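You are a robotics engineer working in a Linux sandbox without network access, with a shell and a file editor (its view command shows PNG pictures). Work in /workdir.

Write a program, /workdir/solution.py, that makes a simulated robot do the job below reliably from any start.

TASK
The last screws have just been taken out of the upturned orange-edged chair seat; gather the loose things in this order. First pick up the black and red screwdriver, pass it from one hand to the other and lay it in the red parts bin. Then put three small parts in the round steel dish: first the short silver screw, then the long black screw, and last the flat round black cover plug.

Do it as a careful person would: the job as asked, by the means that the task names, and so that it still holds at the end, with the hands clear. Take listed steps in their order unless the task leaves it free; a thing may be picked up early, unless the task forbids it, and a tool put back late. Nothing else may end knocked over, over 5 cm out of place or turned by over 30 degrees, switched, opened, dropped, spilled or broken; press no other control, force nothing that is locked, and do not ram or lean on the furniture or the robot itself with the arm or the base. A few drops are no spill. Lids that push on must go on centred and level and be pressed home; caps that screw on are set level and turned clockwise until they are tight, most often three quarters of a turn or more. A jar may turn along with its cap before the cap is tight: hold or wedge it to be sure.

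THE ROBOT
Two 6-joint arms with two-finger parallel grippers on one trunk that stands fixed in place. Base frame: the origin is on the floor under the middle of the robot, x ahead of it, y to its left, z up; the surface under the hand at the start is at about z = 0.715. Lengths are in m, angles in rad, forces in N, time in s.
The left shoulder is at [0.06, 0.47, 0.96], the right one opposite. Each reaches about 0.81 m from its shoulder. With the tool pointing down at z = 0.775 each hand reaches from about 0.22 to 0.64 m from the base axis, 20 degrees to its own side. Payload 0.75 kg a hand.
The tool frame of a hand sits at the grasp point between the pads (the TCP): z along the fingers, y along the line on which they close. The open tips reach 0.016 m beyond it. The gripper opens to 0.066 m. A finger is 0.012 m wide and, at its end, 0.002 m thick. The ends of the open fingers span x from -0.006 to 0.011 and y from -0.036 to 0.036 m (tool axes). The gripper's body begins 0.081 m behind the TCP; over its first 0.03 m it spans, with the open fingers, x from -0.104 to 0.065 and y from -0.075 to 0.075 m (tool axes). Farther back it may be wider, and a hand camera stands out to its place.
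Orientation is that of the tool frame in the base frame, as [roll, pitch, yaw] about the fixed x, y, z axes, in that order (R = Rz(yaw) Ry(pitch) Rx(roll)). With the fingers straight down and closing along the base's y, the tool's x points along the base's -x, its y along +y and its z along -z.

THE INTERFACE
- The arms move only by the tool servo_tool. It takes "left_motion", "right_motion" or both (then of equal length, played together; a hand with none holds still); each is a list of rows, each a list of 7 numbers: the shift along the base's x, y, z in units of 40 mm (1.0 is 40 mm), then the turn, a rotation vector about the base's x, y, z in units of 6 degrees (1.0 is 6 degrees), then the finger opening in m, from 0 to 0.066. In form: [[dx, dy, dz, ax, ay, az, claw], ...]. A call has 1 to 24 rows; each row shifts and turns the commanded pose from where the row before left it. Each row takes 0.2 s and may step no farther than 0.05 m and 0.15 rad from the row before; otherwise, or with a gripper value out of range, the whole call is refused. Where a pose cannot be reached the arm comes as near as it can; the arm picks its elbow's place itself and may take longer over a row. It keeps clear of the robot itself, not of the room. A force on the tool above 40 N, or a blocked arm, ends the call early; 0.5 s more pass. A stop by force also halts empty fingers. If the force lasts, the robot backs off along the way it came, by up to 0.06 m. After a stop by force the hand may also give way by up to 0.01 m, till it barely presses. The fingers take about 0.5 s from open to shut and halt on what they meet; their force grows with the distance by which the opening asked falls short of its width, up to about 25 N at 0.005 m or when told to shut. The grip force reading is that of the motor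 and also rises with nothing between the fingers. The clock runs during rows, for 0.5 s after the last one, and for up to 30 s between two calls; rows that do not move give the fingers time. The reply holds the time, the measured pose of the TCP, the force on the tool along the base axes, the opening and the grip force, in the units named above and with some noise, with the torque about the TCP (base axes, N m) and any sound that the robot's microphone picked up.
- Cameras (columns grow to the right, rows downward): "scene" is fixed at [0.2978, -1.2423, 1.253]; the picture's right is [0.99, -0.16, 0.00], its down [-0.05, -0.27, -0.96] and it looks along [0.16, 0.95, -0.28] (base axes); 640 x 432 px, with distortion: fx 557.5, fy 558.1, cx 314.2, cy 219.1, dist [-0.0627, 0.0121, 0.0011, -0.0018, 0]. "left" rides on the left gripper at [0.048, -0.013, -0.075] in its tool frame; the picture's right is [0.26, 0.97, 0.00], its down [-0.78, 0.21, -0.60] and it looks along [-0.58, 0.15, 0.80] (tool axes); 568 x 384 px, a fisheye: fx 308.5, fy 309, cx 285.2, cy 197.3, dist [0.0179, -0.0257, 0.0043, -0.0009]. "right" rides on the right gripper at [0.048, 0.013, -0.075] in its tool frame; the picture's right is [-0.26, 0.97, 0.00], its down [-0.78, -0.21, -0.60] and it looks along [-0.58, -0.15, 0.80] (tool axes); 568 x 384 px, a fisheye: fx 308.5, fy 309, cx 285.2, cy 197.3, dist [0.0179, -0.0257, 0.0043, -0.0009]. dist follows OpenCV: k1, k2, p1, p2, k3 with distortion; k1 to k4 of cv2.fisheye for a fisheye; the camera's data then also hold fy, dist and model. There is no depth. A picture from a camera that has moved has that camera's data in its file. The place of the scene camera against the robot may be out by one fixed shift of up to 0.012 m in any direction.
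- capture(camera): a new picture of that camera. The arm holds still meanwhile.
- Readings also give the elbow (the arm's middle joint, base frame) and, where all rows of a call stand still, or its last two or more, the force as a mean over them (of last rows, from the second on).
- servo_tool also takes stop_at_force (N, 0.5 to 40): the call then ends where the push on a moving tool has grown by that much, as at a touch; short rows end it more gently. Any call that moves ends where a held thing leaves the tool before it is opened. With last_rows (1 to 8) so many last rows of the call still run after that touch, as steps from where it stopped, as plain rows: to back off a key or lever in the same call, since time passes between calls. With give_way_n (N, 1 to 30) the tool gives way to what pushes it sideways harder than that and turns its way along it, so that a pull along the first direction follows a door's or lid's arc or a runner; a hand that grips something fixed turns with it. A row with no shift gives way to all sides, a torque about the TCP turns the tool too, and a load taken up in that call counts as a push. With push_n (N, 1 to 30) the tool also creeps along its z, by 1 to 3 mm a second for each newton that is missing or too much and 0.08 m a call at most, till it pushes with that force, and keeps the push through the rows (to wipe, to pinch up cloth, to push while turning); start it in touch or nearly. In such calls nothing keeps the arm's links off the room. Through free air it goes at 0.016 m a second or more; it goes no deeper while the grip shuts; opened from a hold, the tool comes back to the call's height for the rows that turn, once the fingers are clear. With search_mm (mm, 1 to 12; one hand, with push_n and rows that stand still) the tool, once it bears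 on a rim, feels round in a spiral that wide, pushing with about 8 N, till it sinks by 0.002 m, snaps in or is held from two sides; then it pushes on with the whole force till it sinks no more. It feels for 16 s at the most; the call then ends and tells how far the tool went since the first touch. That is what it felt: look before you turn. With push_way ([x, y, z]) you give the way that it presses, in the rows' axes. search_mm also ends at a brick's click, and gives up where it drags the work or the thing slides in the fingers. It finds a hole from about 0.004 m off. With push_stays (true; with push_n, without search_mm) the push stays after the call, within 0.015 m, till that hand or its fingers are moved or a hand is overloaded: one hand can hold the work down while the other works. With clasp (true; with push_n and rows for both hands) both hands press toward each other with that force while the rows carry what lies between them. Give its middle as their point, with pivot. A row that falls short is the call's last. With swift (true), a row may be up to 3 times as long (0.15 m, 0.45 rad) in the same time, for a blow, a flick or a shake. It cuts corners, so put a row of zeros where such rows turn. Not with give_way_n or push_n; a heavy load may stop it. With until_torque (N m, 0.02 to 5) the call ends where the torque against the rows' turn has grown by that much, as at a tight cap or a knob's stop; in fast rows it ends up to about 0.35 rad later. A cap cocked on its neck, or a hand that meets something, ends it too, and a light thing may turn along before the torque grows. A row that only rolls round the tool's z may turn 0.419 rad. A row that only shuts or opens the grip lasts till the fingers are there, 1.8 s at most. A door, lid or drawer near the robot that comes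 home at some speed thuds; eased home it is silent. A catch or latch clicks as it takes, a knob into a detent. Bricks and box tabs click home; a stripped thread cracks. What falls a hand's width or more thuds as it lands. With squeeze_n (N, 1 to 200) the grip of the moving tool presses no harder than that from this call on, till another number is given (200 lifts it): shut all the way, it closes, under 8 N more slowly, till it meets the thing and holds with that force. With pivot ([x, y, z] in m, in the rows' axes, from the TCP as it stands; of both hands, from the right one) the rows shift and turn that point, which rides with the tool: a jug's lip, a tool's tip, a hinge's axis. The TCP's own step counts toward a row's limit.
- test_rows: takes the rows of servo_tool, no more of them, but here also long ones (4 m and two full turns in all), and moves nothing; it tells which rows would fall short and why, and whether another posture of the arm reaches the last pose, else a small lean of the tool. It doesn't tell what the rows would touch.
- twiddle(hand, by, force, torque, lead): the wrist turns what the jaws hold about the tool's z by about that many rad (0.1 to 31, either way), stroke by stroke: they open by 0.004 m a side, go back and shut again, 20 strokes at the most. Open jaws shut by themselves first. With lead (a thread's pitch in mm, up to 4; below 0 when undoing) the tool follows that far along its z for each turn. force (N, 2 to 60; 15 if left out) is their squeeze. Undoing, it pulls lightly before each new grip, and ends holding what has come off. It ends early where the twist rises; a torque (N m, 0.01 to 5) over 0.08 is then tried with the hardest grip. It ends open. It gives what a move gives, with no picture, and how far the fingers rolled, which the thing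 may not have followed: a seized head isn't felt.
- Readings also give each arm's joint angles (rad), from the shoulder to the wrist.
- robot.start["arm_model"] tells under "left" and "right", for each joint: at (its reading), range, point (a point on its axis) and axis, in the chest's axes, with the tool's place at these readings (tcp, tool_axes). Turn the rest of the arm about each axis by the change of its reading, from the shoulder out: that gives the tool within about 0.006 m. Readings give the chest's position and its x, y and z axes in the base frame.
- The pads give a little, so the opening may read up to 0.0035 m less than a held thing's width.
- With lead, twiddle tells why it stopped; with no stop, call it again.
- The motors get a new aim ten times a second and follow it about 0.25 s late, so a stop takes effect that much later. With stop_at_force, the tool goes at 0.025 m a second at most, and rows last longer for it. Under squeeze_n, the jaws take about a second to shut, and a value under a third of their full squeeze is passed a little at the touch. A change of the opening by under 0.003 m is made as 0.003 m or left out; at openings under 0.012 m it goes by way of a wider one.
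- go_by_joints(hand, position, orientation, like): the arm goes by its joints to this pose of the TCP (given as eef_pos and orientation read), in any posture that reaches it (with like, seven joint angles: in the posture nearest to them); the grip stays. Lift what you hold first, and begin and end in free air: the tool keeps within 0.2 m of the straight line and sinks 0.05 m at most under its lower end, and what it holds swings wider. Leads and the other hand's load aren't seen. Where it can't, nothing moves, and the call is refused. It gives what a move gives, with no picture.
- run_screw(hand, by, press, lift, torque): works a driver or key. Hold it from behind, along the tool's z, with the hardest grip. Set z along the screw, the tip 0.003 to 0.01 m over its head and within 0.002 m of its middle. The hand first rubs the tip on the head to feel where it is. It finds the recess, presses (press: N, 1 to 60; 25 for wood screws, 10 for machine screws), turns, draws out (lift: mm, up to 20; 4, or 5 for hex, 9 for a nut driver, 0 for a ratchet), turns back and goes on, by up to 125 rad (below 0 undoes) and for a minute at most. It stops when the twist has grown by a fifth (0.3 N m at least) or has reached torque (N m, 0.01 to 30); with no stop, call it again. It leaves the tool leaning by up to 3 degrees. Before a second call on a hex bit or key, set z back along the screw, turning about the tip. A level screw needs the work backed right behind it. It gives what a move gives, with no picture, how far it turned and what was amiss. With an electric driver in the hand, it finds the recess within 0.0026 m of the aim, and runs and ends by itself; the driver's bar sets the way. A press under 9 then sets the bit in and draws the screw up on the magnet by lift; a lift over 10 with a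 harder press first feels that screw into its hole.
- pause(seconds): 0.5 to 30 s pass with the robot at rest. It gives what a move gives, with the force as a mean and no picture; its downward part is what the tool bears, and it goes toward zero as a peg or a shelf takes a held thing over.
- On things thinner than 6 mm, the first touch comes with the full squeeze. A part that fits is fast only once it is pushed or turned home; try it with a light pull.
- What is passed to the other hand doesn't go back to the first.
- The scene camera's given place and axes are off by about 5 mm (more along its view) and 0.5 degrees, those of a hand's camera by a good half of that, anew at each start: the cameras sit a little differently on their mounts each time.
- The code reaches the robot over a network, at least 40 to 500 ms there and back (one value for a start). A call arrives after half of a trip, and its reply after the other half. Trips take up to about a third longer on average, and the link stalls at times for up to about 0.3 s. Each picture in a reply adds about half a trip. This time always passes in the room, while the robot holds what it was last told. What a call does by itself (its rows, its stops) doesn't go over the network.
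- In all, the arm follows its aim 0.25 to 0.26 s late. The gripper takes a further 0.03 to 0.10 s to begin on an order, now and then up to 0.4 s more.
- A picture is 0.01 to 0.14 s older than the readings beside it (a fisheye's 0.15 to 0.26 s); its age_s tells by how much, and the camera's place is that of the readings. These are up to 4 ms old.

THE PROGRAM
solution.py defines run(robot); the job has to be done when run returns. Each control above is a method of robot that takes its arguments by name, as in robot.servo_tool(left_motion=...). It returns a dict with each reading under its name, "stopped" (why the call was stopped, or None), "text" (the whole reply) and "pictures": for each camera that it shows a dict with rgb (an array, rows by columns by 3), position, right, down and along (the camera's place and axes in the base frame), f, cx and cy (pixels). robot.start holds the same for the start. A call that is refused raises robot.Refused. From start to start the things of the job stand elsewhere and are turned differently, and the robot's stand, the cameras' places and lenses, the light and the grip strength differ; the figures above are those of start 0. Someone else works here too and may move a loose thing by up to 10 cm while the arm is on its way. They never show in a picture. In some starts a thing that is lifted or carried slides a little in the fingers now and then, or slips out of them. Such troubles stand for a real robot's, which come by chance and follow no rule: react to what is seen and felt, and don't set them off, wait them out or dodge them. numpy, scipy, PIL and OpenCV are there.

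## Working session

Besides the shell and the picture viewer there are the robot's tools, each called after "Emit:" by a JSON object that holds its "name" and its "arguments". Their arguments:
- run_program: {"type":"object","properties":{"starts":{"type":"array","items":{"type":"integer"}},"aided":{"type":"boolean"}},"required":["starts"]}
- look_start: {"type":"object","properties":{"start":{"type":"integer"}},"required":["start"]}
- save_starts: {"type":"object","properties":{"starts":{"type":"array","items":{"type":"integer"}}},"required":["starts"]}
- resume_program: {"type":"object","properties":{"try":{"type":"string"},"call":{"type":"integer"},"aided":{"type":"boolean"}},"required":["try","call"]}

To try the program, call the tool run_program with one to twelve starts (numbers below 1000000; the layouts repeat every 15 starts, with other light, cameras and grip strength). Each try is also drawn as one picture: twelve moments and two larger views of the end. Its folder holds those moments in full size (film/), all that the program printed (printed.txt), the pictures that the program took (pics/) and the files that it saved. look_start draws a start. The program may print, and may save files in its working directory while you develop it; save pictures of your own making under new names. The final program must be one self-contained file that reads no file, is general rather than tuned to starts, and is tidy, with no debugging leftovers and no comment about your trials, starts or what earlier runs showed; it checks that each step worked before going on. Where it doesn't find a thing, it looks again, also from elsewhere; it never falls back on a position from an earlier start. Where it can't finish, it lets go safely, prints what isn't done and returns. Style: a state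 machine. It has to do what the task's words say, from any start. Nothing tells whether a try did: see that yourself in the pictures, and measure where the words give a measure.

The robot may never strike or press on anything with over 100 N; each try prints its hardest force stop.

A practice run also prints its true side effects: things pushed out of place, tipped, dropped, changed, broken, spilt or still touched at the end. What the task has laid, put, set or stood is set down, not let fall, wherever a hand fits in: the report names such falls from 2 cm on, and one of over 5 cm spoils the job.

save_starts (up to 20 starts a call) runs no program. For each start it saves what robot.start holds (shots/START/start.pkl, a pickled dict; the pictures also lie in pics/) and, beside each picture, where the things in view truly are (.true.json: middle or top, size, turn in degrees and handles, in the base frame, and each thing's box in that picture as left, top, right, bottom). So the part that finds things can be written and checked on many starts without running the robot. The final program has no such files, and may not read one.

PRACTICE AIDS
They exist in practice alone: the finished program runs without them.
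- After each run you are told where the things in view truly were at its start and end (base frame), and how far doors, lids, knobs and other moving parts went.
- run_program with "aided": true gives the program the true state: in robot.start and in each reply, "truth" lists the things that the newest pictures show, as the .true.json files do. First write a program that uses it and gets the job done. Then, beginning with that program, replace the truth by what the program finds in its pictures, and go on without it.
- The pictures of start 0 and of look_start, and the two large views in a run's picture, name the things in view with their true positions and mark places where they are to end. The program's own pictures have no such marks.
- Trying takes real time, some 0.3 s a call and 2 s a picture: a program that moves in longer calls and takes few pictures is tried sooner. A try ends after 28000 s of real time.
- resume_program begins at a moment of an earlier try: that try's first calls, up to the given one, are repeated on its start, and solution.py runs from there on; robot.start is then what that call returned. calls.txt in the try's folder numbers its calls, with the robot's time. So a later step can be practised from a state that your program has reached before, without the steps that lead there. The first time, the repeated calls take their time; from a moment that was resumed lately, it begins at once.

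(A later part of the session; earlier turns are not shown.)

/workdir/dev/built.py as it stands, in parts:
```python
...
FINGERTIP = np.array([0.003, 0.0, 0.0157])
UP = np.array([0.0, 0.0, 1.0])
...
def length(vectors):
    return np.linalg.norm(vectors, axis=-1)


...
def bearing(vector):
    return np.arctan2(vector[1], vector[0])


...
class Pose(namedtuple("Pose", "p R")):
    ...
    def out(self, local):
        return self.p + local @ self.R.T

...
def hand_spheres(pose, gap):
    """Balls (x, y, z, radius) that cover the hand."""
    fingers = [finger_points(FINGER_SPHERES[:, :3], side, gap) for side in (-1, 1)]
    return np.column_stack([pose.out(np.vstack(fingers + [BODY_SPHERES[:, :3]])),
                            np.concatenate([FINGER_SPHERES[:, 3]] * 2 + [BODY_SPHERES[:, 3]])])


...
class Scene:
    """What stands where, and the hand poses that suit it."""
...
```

View /workdir/dev/m.png

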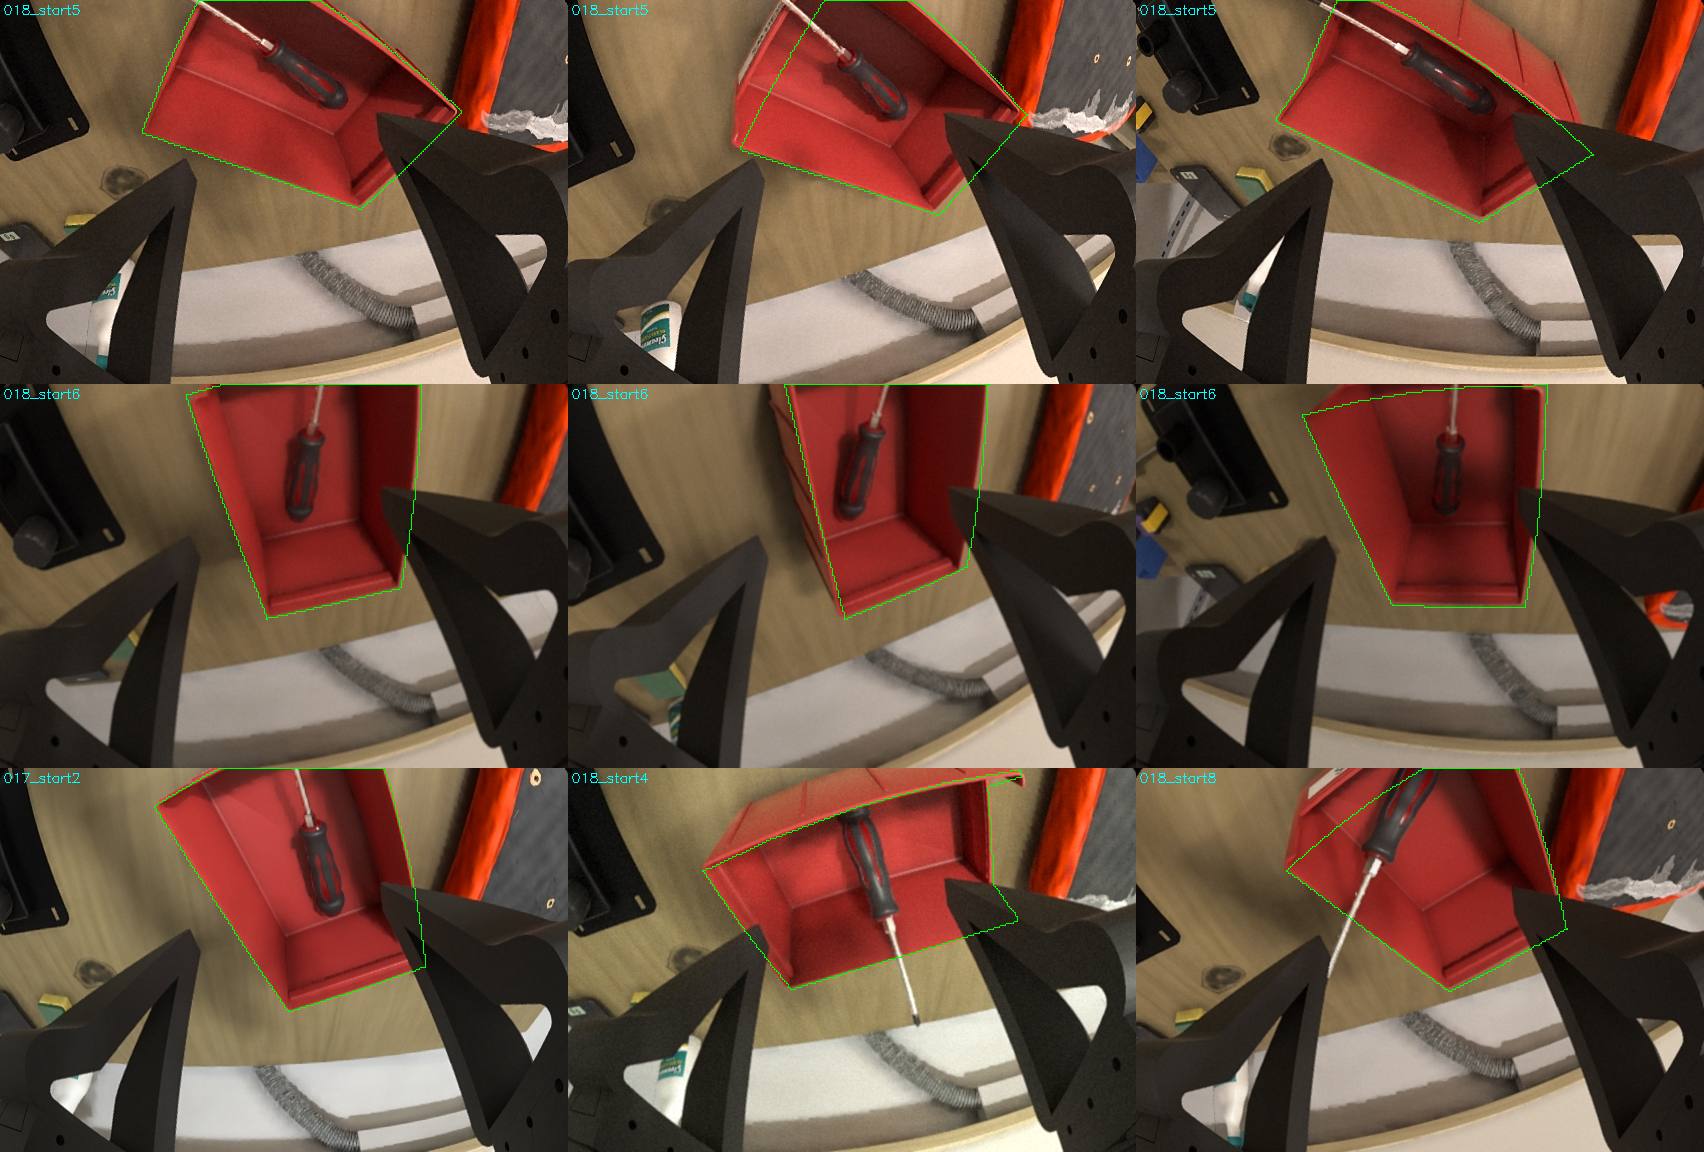

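```bash
cd /workdir/dev && export OMP_NUM_THREADS=1 && sed -i '/^if __name__/,$d' t25.py && cat >> t25.py <<'E'
if __name__=='__main__':
    print(len(D),len(E),sum(e[5] for e in E))
    hd=np.array([np.degrees(bearing(np.cross(e[1].R[:,1],UP))) for e in E]); tip=np.array([e[1].out(FINGERTIP) for e in E]); ln=np.array([e[4] for e in E])
    cl=[];wh=[]
    for e in E:
        s=hand_spheres(e[1],e[2]); d=length(np.maximum(s[:,:3:2]-Scene.STAND,0))-s[:,3]; cl.append(d.min()); wh.append(d.argmin()-72)
    cl=np.array(cl)
    lo=(tip[:,2]<0.73)&np.array([e[0]=='right' for e in E])
    for h in range(-180,180,30):
        I=[i for i in np.argsort(ln) if lo[i] and h<=hd[i]<h+30]
        print(h,' '.join(f"({hd[i]:.0f},{ln[i]:.2f}:{tip[i,0]*1000:.0f}{'*'*E[i][5]}|{cl[i]*1000:.0f})" for i in I))
    for z in (0.75,0.79,0.83):
        I=np.abs(tip[:,2]-z)<0.005; ok=np.array([e[5] for e in E])
        print(z,'hit',np.sort(cl[I&~ok]*1000).round(),'free',np.sort(cl[I&ok]*1000).round()[:10])
E
python t25.py
```

```text
337 337 56
-180 (-176,-0.49:344|-17) (-167,-0.49:343|-14) (-157,-0.45:334|-12) (-166,-0.28:326|-12) (-174,-0.25:325|-13) (-171,-0.21:320|-12) (-175,-0.21:318|-15) (-154,-0.10:292|-14) (-178,0.21:195|-1) (-165,0.21:204|-1) (-155,0.36:201|0)
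-150 (-149,-0.04:276|-14) (-150,-0.03:276|-14) (-147,-0.03:272|-14)
-120 (-91,-0.16:255|1)
-90 (-73,-0.45:243|0) (-89,-0.44:254|0) (-82,-0.36:251|0) (-68,-0.33:243|-0) (-66,-0.13:248|-3) (-81,-0.05:255|-1) (-63,0.10:258|-3) (-60,0.50:277|-3) (-60,0.51:277|-3) (-60,0.57:280|-2)
-60 (-44,-0.48:210|-2) (-44,-0.38:216|-4) (-54,-0.29:233|-3) (-38,-0.29:215|-6) (-43,-0.08:234|-8) (-46,0.24:260|-7) (-37,0.34:266|-6) (-54,0.35:270|-4) (-35,0.35:265|-7) (-39,0.41:272|-5) (-30,0.48:273|-7) (-39,0.57:284|-4) (-56,0.60:284|-2)
-30 (-20,-0.50:191*|-4) (-20,-0.46:191*|-8) (-3,-0.45:191*|-4) (-5,-0.42:191*|-8) (-16,-0.37:197|-10) (-17,-0.25:210|-10) (-22,-0.19:214|-13) (-5,-0.06:234|-4) (-28,0.02:231|-14) (-13,0.17:255|-6) (-3,0.28:265|-4) (-26,0.36:260|-13) (-7,0.41:272|-7) (-5,0.53:280|-7)
0 (23,-0.23:217|-5) (20,-0.17:225|-4) (7,-0.12:230|-2) (0,-0.09:233|-0) (4,0.00:242|-2) (13,0.15:257|-2) (7,0.23:263|-3) (28,0.24:259|-5) (9,0.33:270|-4) (18,0.41:273|-6) (13,0.43:275|-6) (27,0.44:272|-6)
30 (59,-0.29:234|-5) (34,-0.21:219|-5) (50,-0.14:235|-7) (31,-0.08:232|-4) (32,0.02:240|-5) (58,0.17:258|-6) (50,0.42:272|-7)
60 (75,-0.42:242|-3) (73,-0.39:242|-3) (65,-0.30:239|-4) (83,-0.17:252|-2) (79,-0.13:251|-3) (61,0.05:252|-6) (73,0.15:258|-4) (72,0.17:259|-4) (66,0.24:263|-4) (85,0.47:258|-2)
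90 (93,-0.47:256|-1) (92,-0.39:255|-1) (105,-0.28:263|1) (100,-0.20:260|1) (110,-0.20:262|1) (110,-0.19:262|1) (99,-0.14:258|1) (95,-0.08:256|0) (114,0.08:251|2) (104,0.15:251|0) (108,0.22:248|1) (120,0.24:241|3) (113,0.28:245|3) (93,0.39:252|-0) (107,0.50:241|2) (100,0.54:247|2)
120 (148,-0.36:319|-10) (150,-0.36:321|-10) (129,-0.28:286|-7) (121,-0.15:261|-9) (126,-0.13:266|-12) (123,-0.10:258|-10) (126,-0.09:262|-11) (149,-0.06:282|-13) (132,0.11:239|-5) (149,0.24:214|1) (144,0.36:210|5) (135,0.43:216|5) (123,0.52:225|5) (142,0.56:199|1)
150 (170,-0.32:329|-14) (155,-0.23:314|-10) (166,-0.11:299|-17) (170,-0.07:293|-17) (157,-0.06:288|-14) (156,0.02:224|-16) (164,0.12:211|-7) (178,0.35:191*|5) (180,0.36:191*|6) (172,0.45:191*|6)
0.75 hit [-20. -18. -16. -16. -16. -13. -13. -13. -13. -13. -12. -12. -12. -12. -12. -11. -11. -11. -11. -10. -10.  -9.  -8.  -8.  -7.  -7.  -6.  -6.  -6.  -5.  -5.  -5.  -5.  -5.  -4.  -4.  -4.  -4.  -4.
  -3.  -3.  -3.  -3.  -2.  -1.  -1.  -0.   4.   5.   5.   5.   9.] free [-8.  1.  3.  4.  4. 10.]
0.79 hit [-11. -11. -11. -11. -11. -11.  -9.  -9.  -9.  -9.  -8.  -7.  -6.  -6.  -6.  -6.  -6.  -6.  -5.  -5.  -5.  -5.  -5.  -5.  -4.  -4.  -4.  -4.  -4.  -4.  -4.  -4.  -4.  -3.  -3.  -2.  -2.  -0.   2.
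   3.   4.   4.   8.   9.   9.   9.  10.  12.  12.] free [-1. -0.  4.  5.  9.]
0.83 hit [-4. -3. -3. -3. -3. -3. -3. -3. -3. -3. -3. -2. -2.  5. 12. 13. 14.] free [-3. -3. -3. -3. -3. -3. -3. -3. -3. -3.]
```

```bash
cd /workdir/dev; ls; wc -l parts/*; cat mk.py; cat ed.py
```

```text
ba0.py
built.py
cal_1.pkl
cal_12.pkl
cal_3.pkl
cal_5.pkl
cal_6.pkl
cal_9.pkl
calls.py
collect.py
dbg.py
e1.py
e2.py
e3.py
e4.py
e5.py
e6.py
e7.py
e8.py
ed.py
fing.py
forces.py
gaps.py
gb_co.pkl
gb_lo.pkl
gb_sh.pkl
kin.py
lg.sh
load.py
m.png
m_left0.png
m_left1.png
m_right0.png
m_right1.png
m_scene0.png
m_scene1.png
mk.py
o1.txt
o2.txt
parts
parts_bak15
pics.py
t1.py
t10.py
t11.py
t12.py
t13.py
t14.py
t15.py
t16.py
t17.py
t18.py
t19.py
t2.py
t20.py
t21.py
t22.py
t23.py
t24.py
t25.py
t3.py
t4.py
t5.py
t6.py
t7.py
t8.py
t9.py
true_005_start14.pkl
true_005_start9.pkl
truth.py
util.py
x1.py
x2.py
x3.py
x4.py
x5.py
z.png
  110 parts/00_head.py
  175 parts/10_arm.py
  149 parts/20_view.py
   37 parts/25_seat.py
  143 parts/30_calib.py
  378 parts/40_things.py
  297 parts/50_plan.py
  418 parts/60_job.py
 1707 total
import glob,sys,re
src=''.join(open(f).read() for f in sorted(glob.glob('/workdir/dev/parts/*.py')))
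if sys.argv[1]=='final':
    src=''.join(l for l in src.splitlines(True) if '#DBG' not in l)
else:
    src+=open('/workdir/dev/dbg.py').read()+'SNAPS=%s\n'%(sys.argv[1]=='snap')
    for f in sys.argv[2:]: src+=open(f).read()
compile(src,'s','exec'); open('/workdir/solution.py','w').write(src)
import glob
def sub(n,*pairs):
    p=glob.glob(f'/workdir/dev/parts/{n}*.py')[0]; s=open(p).read()
    for a,b in zip(pairs[::2],pairs[1::2]):
        assert s.count(a)>=1,('missing',a)
        s=s.replace(a,b)
    open(p,'w').write(s)
def between(n,a,b,new):
    p=glob.glob(f'/workdir/dev/parts/{n}*.py')[0]; s=open(p).read()
    i=s.index(a); j=s.index(b,i+1) if b else len(s)
    open(p,'w').write(s[:i]+new+s[j:])
```

```bash
cd /workdir/dev; cat parts/00_head* parts/10_arm*
```

```text
"""Clears the upturned chair seat.

The screwdriver goes from the left hand to the right one and into the red bin; then the short
screw, the long screw and the cover plug go into the steel dish. Everything is found with the
hand cameras, which are calibrated on the way against the fingers and against each other.
Lengths are in m, angles in rad, places in the base frame.
"""
import itertools
from collections import Counter, namedtuple
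from contextlib import suppress

import cv2
import numpy as np
from scipy.ndimage import map_coordinates
from scipy.optimize import differential_evolution, least_squares, minimize
from scipy.sparse import csr_matrix
from scipy.spatial.distance import cdist
from scipy.spatial.transform import Rotation

TABLE_Z = 0.715
SEAT_Z = TABLE_Z + 0.080
OPEN = 0.066
FINGERTIP = np.array([0.003, 0.0, 0.0157])
UP = np.array([0.0, 0.0, 1.0])
NO_LOAD = np.zeros((0, 4))
LOG=lambda *a: print(*a)  #DBG


class Trouble(Exception):
    """A step did not work out."""


# ---------------------------------------------------------------- geometry

def rot_x(angle):
    c, s = np.cos(angle), np.sin(angle)
    return np.array([[1, 0, 0], [0, c, -s], [0, s, c]])


def rot_y(angle):
    c, s = np.cos(angle), np.sin(angle)
    return np.array([[c, 0, s], [0, 1, 0], [-s, 0, c]])


def rot_z(angle):
    c, s = np.cos(angle), np.sin(angle)
    return np.array([[c, -s, 0], [s, c, 0], [0, 0, 1]])


def turn(vector):
    return cv2.Rodrigues(np.asarray(vector, float))[0]


def length(vectors):
    return np.linalg.norm(vectors, axis=-1)


def unit(vectors):
    return vectors / length(vectors)[..., None]


def bearing(vector):
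    return np.arctan2(vector[1], vector[0])


def wrap(angle):
    return (angle + np.pi) % (2 * np.pi) - np.pi


def at_height(xy, z):
    xy = np.asarray(xy, float)[..., :2]
    return np.concatenate([xy, np.full(xy.shape[:-1] + (1,), z)], axis=-1)


def downward(heading, lean):
    """Tool axes with the fingers closing level and leaning from straight down toward heading."""
    return rot_z(heading) @ rot_y(np.pi - lean)


class Pose(namedtuple("Pose", "p R")):
    """A frame: its origin and its axes as columns."""

    @classmethod
    def holding(cls, local, place, axes):
        """The frame with these axes that has its point `local` at `place`."""
        return cls(place - axes @ local, axes)

    def out(self, local):
        return self.p + local @ self.R.T

    def into(self, points):
        return (points - self.p) @ self.R

    def then(self, inner):
        return Pose(self.out(inner.p), self.R @ inner.R)

    def inverse(self):
        return Pose(-self.p @ self.R, self.R.T)

    def shifted(self, shift):
        return Pose(self.p + shift, self.R)

    def nudged(self, step):
        return Pose(self.p + step[:3], turn(step[3:]) @ self.R)

    def step_to(self, other):
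        return np.r_[other.p - self.p, Rotation.from_matrix(other.R @ self.R.T).as_rotvec()]

    def toward(self, other, share):
        return self.nudged(share * self.step_to(other))


# ---------------------------------------------------------------- arms

def stated_pose(picture):
    axes = np.array([picture["right"], picture["down"], picture["along"]]).T
    return Pose(np.array(picture["position"]), Rotation.from_matrix(axes).as_matrix())


class Arm:
    """One arm: its kinematics, what is known of their errors, and moves that allow for friction."""

    # Joint zeros (6), place of the shoulder (3), scale of the links (1), turn of the camera (3).
    ERROR_SPREAD = np.r_[0.008, 0.008, 0.01, 0.04, 0.04, 0.05, [0.0025] * 3, 0.006, [0.004] * 3]
    # How straight the elbow and the wrist may get, and how far plans keep from each joint's two ends.
    STRAIGHTEST = 0.45, 0.05
    SPARE = np.array([(0.08, 0.08, 0.25, 0.08, 0.15, 0.08), (0.08, 0.02, 0.08, 0.08, 0.08, 0.08)])

    def __init__(self, robot, side):
        self.robot, self.side = robot, side
        model = robot.start["arm_model"][side]
        _, shoulder, _, elbow, _, wrist, _ = np.array(model["point"])
        self.mirror = np.sign(model["axis"][0][2])
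        self.shoulder = shoulder + robot.start["chest position"]
        self.upper, self.fore = length(elbow - shoulder), length(wrist - elbow)
        self.hand = length(model["tcp"] - wrist)
        self.crook = np.arccos((elbow - shoulder)[2] / self.upper) - model["at"][1]
        self.lowest, self.highest = (np.delete(model["range"], 2, axis=0) + [0.02, -0.02]).T
        self.lowest[2], self.lowest[4] = self.STRAIGHTEST
        self.error = np.zeros(len(self.ERROR_SPREAD))
        self.read(robot.start)
        self.stated_mount = self.reading.inverse().then(stated_pose(robot.start["pictures"][side]))
        self.mount = self.stated_mount
        self.command, self.opening, self.load = self.reading, OPEN, NO_LOAD
        self.lag, self.bias, self.halted = np.zeros(6), np.zeros(6), False

    def read(self, reply):
        axes = Rotation.from_euler("xyz", reply[self.side + "_orientation"]).as_matrix()
        self.reading = Pose(np.array(reply[self.side + "_eef_pos"]), axes)
        self.joints = self.inverse(self.reading)
        self.gap = reply[self.side + "_finger_gap"]

    def elbow_and_wrist(self, q, scale=1.0):
        waist = rot_z(self.mirror * q[0])
        elbow = self.shoulder + scale * self.upper * waist @ rot_y(q[1] + self.crook)[:, 2]
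        return elbow, elbow + scale * self.fore * waist @ rot_y(q[1] + q[2])[:, 2]

    def forward(self, q, scale=1.0):
        axes = (rot_z(self.mirror * q[0]) @ rot_y(q[1] + q[2]) @ rot_z(self.mirror * q[3])
                @ rot_y(q[4]) @ rot_z(self.mirror * q[5]))
        return Pose(self.elbow_and_wrist(q, scale)[1] + self.hand * axes[:, 2], axes)

    def inverse(self, pose, scale=1.0):
        wrist = (pose.p - self.hand * pose.R[:, 2] - self.shoulder) / scale
        cosine = (wrist @ wrist - self.upper ** 2 - self.fore ** 2) / (2 * self.upper * self.fore)
        bend = np.arccos(np.clip(cosine, -1, 1))
        pitch = (np.arctan2(length(wrist[:2]), wrist[2])
                 - np.arctan2(self.fore * np.sin(bend), self.upper + self.fore * np.cos(bend)))
        rest = (rot_z(bearing(wrist)) @ rot_y(pitch + bend)).T @ pose.R
        return np.array([self.mirror * bearing(wrist), pitch - self.crook, bend + self.crook,
                         self.mirror * bearing(rest[:, 2]), np.arccos(np.clip(rest[2, 2], -1, 1)),
                         self.mirror * np.arctan2(rest[2, 1], -rest[2, 0])])

    def true_pose(self, joints, error=None):
        """Where the tool really is at these joint readings."""
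        error = self.error if error is None else error
        return self.forward(joints + error[:6], 1 + error[9]).shifted(error[6:9])

    def joints_for(self, pose):
        return self.inverse(pose.shifted(-self.error[6:9]), 1 + self.error[9]) - self.error[:6]

    def room(self, pose):
        """How far the nearest joint is from its end at this pose; below zero it is out of reach."""
        q = self.joints_for(pose)
        beyond = length(pose.p - self.hand * pose.R[:, 2] - self.shoulder) - self.upper - self.fore
        return ([q - self.lowest, self.highest - q] - self.SPARE).min() - 10 * max(beyond, 0.0)

    @property
    def pose(self):
        return self.true_pose(self.joints)

    def load_at(self, pose):
        """Balls (x, y, z, radius) that cover what the hand holds."""
        return np.column_stack([pose.out(self.load[:, :3]), self.load[:, 3]])

    def bearing_to(self, place):
        return bearing(place[:2] - self.shoulder[:2])

    def lag_after(self, lag, step, q):
        """How far friction leaves each joint from its command after a step toward q."""
        reach = length((self.elbow_and_wrist(q)[1] + self.forward(q).p)[:2] / 2 - self.shoulder[:2])
        ahead = np.array([-0.0015, 0.0, -0.004, 0.0, -0.002, 0.0])
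        back = np.array([0.0015, max(0.085 * reach - 0.014, 0.0), 0.004, 0.0, 0.002, 0.0])
        return np.where(np.abs(step) < 0.0008, lag, np.where(step > 0, ahead, back))

    def follow(self, path, opening=None):
        """Runs through these joint readings, slowly where the elbow is so straight that friction reads as a push."""
        if opening is not None:
            self.opening = opening
        commands, before = [], self.joints
        for goal in path:
            count = int(abs(goal[2] - before[2]) / max(0.2 * (min(goal[2], before[2]) - 0.5), 0.018)) + 1
            for q in np.linspace(before, goal, count + 1)[1:]:
                self.lag, before = self.lag_after(self.lag, q - before, q), q
                aim = self.inverse(self.forward(q - self.lag).nudged(-self.bias))
                commands.append(self.forward(np.clip(aim, self.lowest, self.highest)))
        self.send([(pose, self.opening) for pose in commands + commands[-1:] * 3])

    def send(self, steps):
        """Plays commanded poses and openings; raises Trouble if the robot ends a call early."""
        for first in range(0, len(steps), 24):
            rows = []
            for pose, opening in steps[first:first + 24]:
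                step = self.command.step_to(pose)
                step /= max(1, length(step[:3]) / 0.049, length(step[3:]) / 0.148)
                rows.append([*(step[:3] / 0.04), *(np.degrees(step[3:]) / 6), float(opening)])
                self.command = self.command.nudged(step)
            reply = self.robot.servo_tool(**{self.side + "_motion": rows})
            self.read(reply)
            self.halted = bool(reply["stopped"]) or length(self.reading.p - self.command.p) > 0.06
            if self.halted:
                self.command, self.lag, self.bias = self.reading, np.zeros(6), np.zeros(6)
                raise Trouble(f"the {self.side} arm stopped short ({reply['stopped']})")
            if len(self.load) and self.gap < 0.001:
                raise Trouble(f"the {self.side} hand has lost what it held")

    def learn_bias(self):
        """Notes how the arm, at rest in free air, stands off its command."""
        self.bias = self.command.step_to(self.forward(self.joints - self.lag))

    def swing_path(self, start, end, pace=1.0):
        a, b = self.forward(start), self.forward(end)
        count = max(length(b.p - a.p) / 0.025, np.abs(end - start).max() / 0.09,
                    Rotation.from_matrix(b.R @ a.R.T).magnitude() / 0.1)
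        return list(np.linspace(start, end, int(np.ceil(count / pace)) + 1)[1:])

    def line(self, pose, opening=None, step=0.012, free=True):
        """Moves straight to a pose; free is False where the move may end in a touch."""
        start = self.pose
        way = start.step_to(pose)
        count = int(max(length(way[:3]) / step, length(way[3:]) / 0.08)) + 1
        self.follow([self.joints_for(start.nudged(way * (k + 1) / count)) for k in range(count)], opening)
        if free:
            self.learn_bias()

    def settle(self, pose, within=0.0015, opening=None, step=0.012):
        """Moves straight to a pose and corrects until the readings agree with it."""
        for _ in range(4):
            self.line(pose, opening, step)
            if length(self.pose.p - pose.p) < within:
                return

    def approach(self, pose, opening=None):
        """Closes in on a pose along the fingers, in ever shorter moves that each correct the last."""
        for distance, step in ((0.03, 0.012), (0.01, 0.006), (0.0, 0.004)):
            self.line(pose.shifted(-distance * pose.R[:, 2]), opening, step)
            LOG('approach',distance,((self.pose.p-pose.shifted(-distance * pose.R[:, 2]).p)*1000).round(1))  #DBG
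        for _ in range(3):
            if length((self.pose.p - pose.p) / [0.0022, 0.0022, 0.0013]) > 1:
                self.line(pose)
                LOG('approach +',((self.pose.p-pose.p)*1000).round(1))  #DBG

    def withdraw(self):
        """Raises the arm and then bends it, in turn, so that the friction of the two joints does not add up."""
        shoulder, elbow = np.eye(6)[1:3]
        raised = self.joints - 0.22 * shoulder
        bent = raised + 0.03 * shoulder + max(0.85 - raised[2], 0.0) * elbow
        self.follow(self.swing_path(self.joints, raised, 0.5) + self.swing_path(raised, bent, 0.5))

    def set_fingers(self, opening, step=0.02):
        """Opens or shuts the fingers, by at most `step` a row, with the arm at rest."""
        count = int(abs(opening - self.gap) / step) + 1
        openings = list(np.linspace(min(max(self.gap, 0.0), OPEN), opening, count + 1)[1:])
        self.opening = opening
        self.send([(self.command, value) for value in openings + [opening] * 3])
```

```bash
cd /workdir/dev; cat parts/50_plan*
```

```text
# ---------------------------------------------------------------- planning

def finger_spheres():
    sections = np.array(View.FINGER_SECTIONS)[::-1]
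    for z in (0.0145, 0.008, 0.0, -0.01, -0.022, -0.036, -0.05, -0.064, -0.078):
        x0, x1, y0, y1 = (np.interp(z, sections[:, 0], column) for column in sections.T[1:])
        radius = min((y1 - y0) / 2, 0.008)
        for x, y in itertools.product((x0 + radius, x1 - radius), (y0 + radius, min(y1, 0.031) - radius)):
            yield x, y, z, radius + 0.05 * (0.0145 - z)


FINGER_SPHERES = np.array(list(finger_spheres()))
BODY_SPHERES = np.array([(x, y, -0.091, 0.013) for x in (-0.009, 0.008, 0.024) for y in np.linspace(-0.066, 0.066, 8)]
                        + [(0.055, -0.015, -0.084, 0.016), (0.055, 0.015, -0.084, 0.016), (-0.05, 0, -0.135, 0.026),
                           (-0.09, 0, -0.125, 0.038), (0, 0, -0.125, 0.036), (0, 0, -0.17, 0.046)])


def hand_spheres(pose, gap):
    """Balls (x, y, z, radius) that cover the hand."""
    fingers = [finger_points(FINGER_SPHERES[:, :3], side, gap) for side in (-1, 1)]
    return np.column_stack([pose.out(np.vstack(fingers + [BODY_SPHERES[:, :3]])),
                            np.concatenate([FINGER_SPHERES[:, 3]] * 2 + [BODY_SPHERES[:, 3]])])


def arm_spheres(arm, pose, gap):
    forearm = np.linspace(*arm.elbow_and_wrist(arm.joints_for(pose)), 6)
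    return np.vstack([hand_spheres(pose, gap), np.column_stack([forearm, np.full(6, 0.048)])])


def apart(first, second):
    return (cdist(first[:, :3], second[:, :3]) - first[:, 3:] - second[:, 3]).min()


def short(value, wanted):
    """Cost of falling short of a wanted length: 1 for each millimetre."""
    return 1000 * max(wanted - value, 0.0)


def strain(arm, pose):
    """Cost of a pose near or beyond the end of the arm's reach."""
    return 0.1 * short(arm.room(pose), 0.0) + 0.001 * short(arm.room(pose), 0.25)


def cheapest(cost, *ranges, rounds=25):
    """The best values within any of these sets of bounds, and whether they meet all demands."""
    def search(bounds, count):
        return differential_evolution(lambda values: cost(*values), bounds, maxiter=count, popsize=14, atol=0.004,
                                      tol=0, recombination=0.9, polish=False, seed=0)

    if len(ranges) > 2:
        ranges = sorted(ranges, key=lambda bounds: search(bounds, rounds // 4).fun)[:2]
    result = min((search(bounds, rounds) for bounds in ranges), key=lambda result: result.fun)
    LOG('cheapest',cost.__qualname__,round(result.fun,2),result.x.round(3),result.nfev)  #DBG
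    return result.x, result.fun < 3


def grip_on(station, tilt):
    """The screwdriver in the frame of a hand that has it at this distance from the butt."""
    axis = rot_y(tilt)[:, 0]
    return Driver(np.array([0.002, 0.0, 0.004]) - station * axis, axis, 0.0)


def hand_for(held, station, place, heading, rise, roll):
    """The pose of a hand that brings a point of the held screwdriver to a place."""
    down = unit(UP - held.axis * held.axis[2])
    own = np.column_stack([held.axis, [0.0, np.sign(held.axis[0]), 0.0], down])
    return Pose.holding(held.at(station), place, rot_z(heading) @ rot_y(-rise) @ rot_x(np.pi + roll) @ own.T)


def backed(pose, distance):
    return pose.shifted(-distance * pose.R[:, 2])


class Hold(namedtuple("Hold", "foot lean")):
    """How a small part was taken: the point of the hand that was on the ground below it, and the hand's lean."""

    def over(self, arm, spot, swing, lean):
        """The pose that stands it on a spot, with the hand swung off the line from the shoulder and leaning."""
        lift = 0.006 * abs(lean - self.lean)
        return Pose.holding(self.foot, spot + lift * UP, downward(arm.bearing_to(spot) + swing, lean))


class Scene:
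    """What stands where, and the hand poses that suit it."""

    STAND = np.array([0.175, 0.84])
    PART_GAP, NECK_GAP = 0.038, 0.055

    def __init__(self):
        self.seat = self.bin = self.dish = self.laid = None
        self.contents = np.zeros((0, 3))

    def clearance(self, spheres):
        points = spheres[:, :3]
        distances = [points[:, 2] - TABLE_Z, length(np.maximum(points[:, ::2] - self.STAND, 0))]
        if self.seat:
            distances.append(np.maximum(self.seat.beyond(points) - 0.008, points[:, 2] - SEAT_Z))
        distances += [thing.distance(points) - 0.004 for thing in (self.bin, self.dish, self.laid) if thing]
        return (np.min(distances, axis=0) - spheres[:, 3]).min()

    def unfit(self, arm, pose, gap, margin=0.0):
        return strain(arm, pose) + short(self.clearance(hand_spheres(pose, gap)), margin)

    def route(self, arm, other, goal, gap):
        """Joint readings that lead to a pose, with the shoulder raised wherever something is in the way."""
        others = arm_spheres(other, other.pose, other.gap)

        def free(joints):
            pose = arm.true_pose(joints)
            spheres = np.vstack([arm_spheres(arm, pose, gap), arm.load_at(pose)])
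            return min(self.clearance(spheres), apart(spheres, others))

        path = np.array([arm.joints] + arm.swing_path(arm.joints, arm.joints_for(goal)))
        steps, shoulder = np.arange(len(path)), np.eye(6)[1]
        margins = np.minimum(np.minimum(free(path[0]) + 0.015 * steps, free(path[-1]) + 0.015 * steps[::-1]), 0.04)
        lifts = np.array([next((lift for lift in np.arange(0, 0.7, 0.02) if free(q - lift * shoulder) >= margin), np.inf)
                          for q, margin in zip(path, margins)])
        if np.isinf(lifts).any():
            raise Trouble(f"the {arm.side} arm has no free way")
        lifts = (lifts - 0.04 * np.maximum(np.abs(steps[:, None] - steps) - 1, 0)).max(1)
        raised = path - np.outer(lifts, shoulder)
        return [q for ends in zip([path[0], *raised], [*raised, path[-1]]) for q in arm.swing_path(*ends, 1.3)]

    def lookout(self, arm, target, distance, slant=0.0, heading=None):
        """A pose from which the camera has the target in plain view, from above or slanted to one side."""
        outward = arm.bearing_to(target)
        sight = rot_y(-0.3)[:, 2]

        def pose(swing, lean, roll):
            return Pose.holding(arm.mount.p + distance * sight, target,
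                                rot_z(outward) @ rot_x(roll) @ rot_y(-lean) @ downward(swing, -0.3))

        def cost(swing, lean, roll):
            hand = pose(swing, lean, roll)
            wanted = 0.0 if heading is None else wrap(2 * (heading - outward)) / 2
            return (lean ** 2 + (roll - slant) ** 2 + 0.2 * (swing - wanted) ** 2 + strain(arm, hand)
                    + short(self.clearance(np.vstack([hand_spheres(hand, OPEN), arm.load_at(hand)])), 0.04))

        values, fine = cheapest(cost, [(-1.3, 1.3), (-0.4, 1.2), (-0.5, 0.5)], rounds=15)
        return pose(*values) if fine else None

    def pinch(self, arm, ground, place, tips, heading, slack=0.25, gap=PART_GAP, steepest=0.72, best_lean=0.0):
        """A pose with `place` between the pads and the fingertips `tips` above the ground, or None."""
        outward = arm.bearing_to(place)

        def pose(swing, lean):
            aside = 0.003 * np.sin(lean)
            depth = (place[2] - ground - tips - (0.005 - abs(aside)) * abs(np.sin(lean))) / np.cos(lean)
            return Pose.holding(FINGERTIP + [aside, 0.0, -depth], place, downward(outward + swing, lean))

        def cost(swing, lean):
            hand = pose(swing, lean)
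            askew = 0.0 if heading is None else abs(wrap(2 * (outward + swing - heading)) / 2)
            return ((lean - best_lean) ** 2 + 0.05 * swing ** 2 + 3 * askew ** 2 + 0.03 * short(slack, askew)
                    + self.unfit(arm, hand, gap) + 0.002 * self.unfit(arm, backed(hand, 0.02), gap + 0.02)
                    + self.unfit(arm, backed(hand, 0.07), gap, 0.005))

        values, fine = cheapest(cost, [(-2.6, 2.6), (-steepest, steepest)])
        return pose(*values) if fine else None

    def dish_pose(self, arm, hold):
        """A pose that holds a small part just over a free spot of the dish's floor."""
        taken = self.dish.place + np.vstack([self.contents[::7], UP]) + 0.008 * UP
        taken = np.column_stack([taken, np.zeros(len(taken))])

        def pose(radius, angle, swing, more):
            return hold.over(arm, self.dish.place + radius * rot_z(angle)[:, 0] + 0.0015 * UP, swing, hold.lean + more)

        def cost(radius, angle, swing, more):
            hand = pose(radius, angle, swing, more)
            load = arm.load_at(hand)
            outermost = (length((load[:, :3] - self.dish.place)[:, :2]) + load[:, 3]).max()
            return (0.05 * short(apart(np.vstack([hand_spheres(hand, 0.03), load]), taken), 0.008)
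                    + 0.2 * short(Dish.FLOOR - 0.006, outermost) + 100 * (radius - 0.02) ** 2 + 0.05 * swing ** 2
                    + more ** 2 + self.unfit(arm, hand, 0.034) + self.unfit(arm, hand.shifted(0.04 * UP), 0.034))

        values, fine = cheapest(cost, [(0, 0.027), (-np.pi, np.pi), (-1.5, 1.5), (-0.6, 0.6)])
        if not fine:
            raise Trouble("the dish is out of reach")
        return pose(*values)

    def relay(self, giver, taker, views):
        """A bare spot of the table that both hands reach, with the giver's swing and lean there."""
        sheets = [view.sheet((0.4, 0.0), 0.3, 0.003, TABLE_Z) for view in views]
        seen = np.array([sheet.seen & self.seat.surface(view, sheet, 0.0) for view, sheet in zip(views, sheets)])
        wood = (seen & [colours(sheet.rgb).wood for sheet in sheets]).sum(0) > 0.6 * seen.sum(0)
        room = cv2.distanceTransform(wood.astype(np.uint8), cv2.DIST_L2, 5) * sheets[0].pitch
        bare = Hold(FINGERTIP + 0.002 * UP, 0.0)

        def cost(x, y, swing, lean):
            spot = np.array([x, y, TABLE_Z])
            free = min(sample(room, sheets[0].pixel([spot]))[0], length(spot - self.dish.place) - Dish.RIM)
            return (0.03 * short(free, 0.065) + 0.05 * swing ** 2 + lean ** 2
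                    + self.unfit(giver, bare.over(giver, spot, swing, lean), 0.034)
                    + strain(taker, bare.over(taker, spot, 0.0, 0.0)))

        (x, y, swing, lean), fine = cheapest(cost, [(0.24, 0.55), (-0.2, 0.1), (-1.0, 1.0), (0.0, 0.6)], rounds=40)
        if not fine:
            raise Trouble("there is no bare spot that both hands reach")
        return np.array([x, y, TABLE_Z]), swing, lean

    def resting(self, arm, held, ground, taker, avoid):
        """A pose near the present one that lays the screwdriver on the ground, handy for the taker."""
        now = held.carried(arm.pose).at(Driver.STATIONS)

        def pose(x, y, heading, roll):
            return hand_for(held, 0.0, Driver.lying(x, y, heading, ground + 0.003).butt, heading, -Driver.DIP, roll)

        def cost(*values):
            hand = pose(*values)
            spheres = held.carried(hand).spheres()
            points = spheres[:, :3]
            inside = -self.seat.beyond(points).max() if ground == SEAT_Z else np.inf
            return (3 * length(points - now).max() + 3 * values[3] ** 2
                    + 0.02 * short(0.6, length((points[2] - taker.shoulder)[:2]))
                    + 0.05 * short(inside, 0.07) + short(self.clearance(spheres + [0, 0, 0.03, 0]), 0.02)
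                    + 0.1 * short(cdist(np.vstack(np.linspace(now, points, 6)), avoid).min(initial=1), 0.04)
                    + self.unfit(arm, hand, 0.05) + strain(arm, backed(hand, 0.05)))

        values, fine = cheapest(cost, [(0.3, 0.7), (-0.4, 0.4), (-1, 2 * np.pi), (-0.3, 0.3)], rounds=50)
        if not fine:
            raise Trouble("there is no room to put the screwdriver down")
        return pose(*values)

    # For each edge of the bin: where along it the shaft rests, how far off the butt lies and how askew;
    # then how much steeper and higher than at rest the screwdriver is let go, and the hand's roll about it.
    LAYINGS = [[(edge, edge + 0.1), (-along, along), runs, (-0.3, 0.3), (0.02, 0.4), (0.0, 0.02), (-1.2, 1.2)]
               for edge, along, runs in [(0, 0.05, (0.18, 0.196)), (1, 0.05, (0.13, 0.156)),
                                         (2, 0.085, (0.08, 0.12)), (3, 0.085, (0.08, 0.12))]]

    def laying(self, held, edge, along, run, skew, steeper, higher, roll):
        """The screwdriver at rest with its butt on the bin's floor, and the hand's poses over and in the bin."""
        facing, inner, top = Bin.EDGES[int(edge)]
        frame = Pose(at_height(self.bin.place, Bin.FLOOR_Z + Driver.RADII[0]), self.bin.frame.R @ rot_z(facing))
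        butt = frame.out([inner, along, 0.0] - run * rot_z(skew)[:, 0])
        heading, rise = bearing(frame.R[:, 0]) + skew, np.arctan2(top - Driver.RADII[0], run)
        hand = hand_for(held, Driver.STATIONS[0], butt + higher * UP, heading, rise + steeper, roll)
        axis = (rot_z(heading) @ rot_y(-rise))[:, 0]
        over = Pose.holding(hand.into(butt), butt + 0.35 * (frame.p - butt) + 0.14 * UP,
                            turn(0.15 * np.cross(hand.R[:, 2], UP)) @ hand.R)
        return Driver(butt - Driver.STATIONS[0] * axis, axis, 0.0), over, hand

    def laying_cost(self, arm, held, *values):
        rest, over, hand = self.laying(held, *values)
        _, along, run, skew, _, _, roll = values
        driver = held.carried(hand)
        fall, overhang = driver.place[2] - rest.place[2], 0.218 - run / length(rest.axis[:2])
        return (25 * fall + 0.05 * short(0.014, fall) + 0.9 * rest.axis[2] + 5 * overhang + 0.05 * short(run, 0.11) - 0.7
                + 0.7 * skew ** 2 + 7 * along ** 2 + 0.1 * roll ** 2 + 0.1 * short(0.97, driver.axis[2])
                + 0.3 * short((self.bin.distance(driver.at(Driver.STATIONS)) - Driver.RADII)[:6].min(), 0.008)
                + self.unfit(arm, hand, 0.036, 0.001) + self.unfit(arm, backed(hand, 0.04), 0.036)
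                + self.unfit(arm, hand.toward(over, 0.3), 0.036) + strain(arm, over))

    def plan_laying(self, arm, held):
        values, fine = cheapest(lambda *values: self.laying_cost(arm, held, *values), *self.LAYINGS, rounds=72)
        return self.laying(held, *values) if fine else None

    def neck_grip(self, arm):
        """The hold on the handle's neck that sets the screwdriver down best in the bin."""
        def cost(tilt, *values):
            return 0.2 * np.sin(tilt) ** 2 + 0.05 * (tilt > 1.5) + self.laying_cost(arm, grip_on(Driver.NECK, tilt), *values)

        ranges = [[tilts] + bounds for tilts in ((-0.4, 0.7), (np.pi - 0.7, np.pi + 0.4)) for bounds in self.LAYINGS]
        return grip_on(Driver.NECK, cheapest(cost, *ranges, rounds=72)[0][0])

    @staticmethod
    def watching(pose):
        """A pose short of this one from which the camera sees what the fingers are to take."""
        return pose.shifted(pose.R @ [0.03, 0.0, -0.11])

    def meeting(self, giver, held, taker, wanted):
        """Poses of both hands for the handover, low over the seat."""
        def poses(x, y, z, heading, rise, roll, spread):
            return [hand_for(grip, Driver.NECK, np.array([x, y, z]), heading, rise, roll + side * spread / 2)
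                    for grip, side in ((held, -1), (wanted, 1))]

        def cost(*values):
            give, take = poses(*values)
            driver, (z, _, rise, _, spread) = held.carried(give), values[2:]
            between = apart(arm_spheres(giver, give, OPEN), arm_spheres(taker, take, self.NECK_GAP))
            return (4 * (z - SEAT_Z) + rise ** 2 + 0.5 * (abs(spread) - 1.6) ** 2
                    + 0.004 * short(-self.seat.beyond(driver.at(np.array([0.03, 0.16]))).max(), 0.07)
                    + 0.02 * taker.joints_for(take)[5] ** 2 + short(self.clearance(driver.spheres()), 0.035)
                    + self.unfit(giver, give, OPEN, 0.03) + self.unfit(taker, take, self.NECK_GAP, 0.03)
                    + strain(taker, backed(take, -0.02)) + strain(taker, self.watching(take))
                    + 0.01 * short(1.0, abs(taker.joints_for(take) - taker.joints_for(self.watching(take))).max())
                    + strain(giver, backed(give, 0.07)) + short(between, 0.014) + 0.02 * short(between, 0.03))

        values, fine = cheapest(cost, *([(0.3, 0.62), (-0.15, 0.2), (SEAT_Z + 0.05, SEAT_Z + 0.2), (way - 1.2, way + 1.2),
                                         (-0.5, 0.5), (-0.6, 0.6), spreads]
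                                        for way, spreads in ((0.0, (1.0, 2.6)), (np.pi, (-2.6, -1.0)))), rounds=60)
        if not fine:
            raise Trouble("the hands cannot meet")
        LOG('meet','a.joints',giver.joints_for(poses(*values)[0]).round(2),taker.joints_for(poses(*values)[1]).round(2))  #DBG
        return poses(*values)
```

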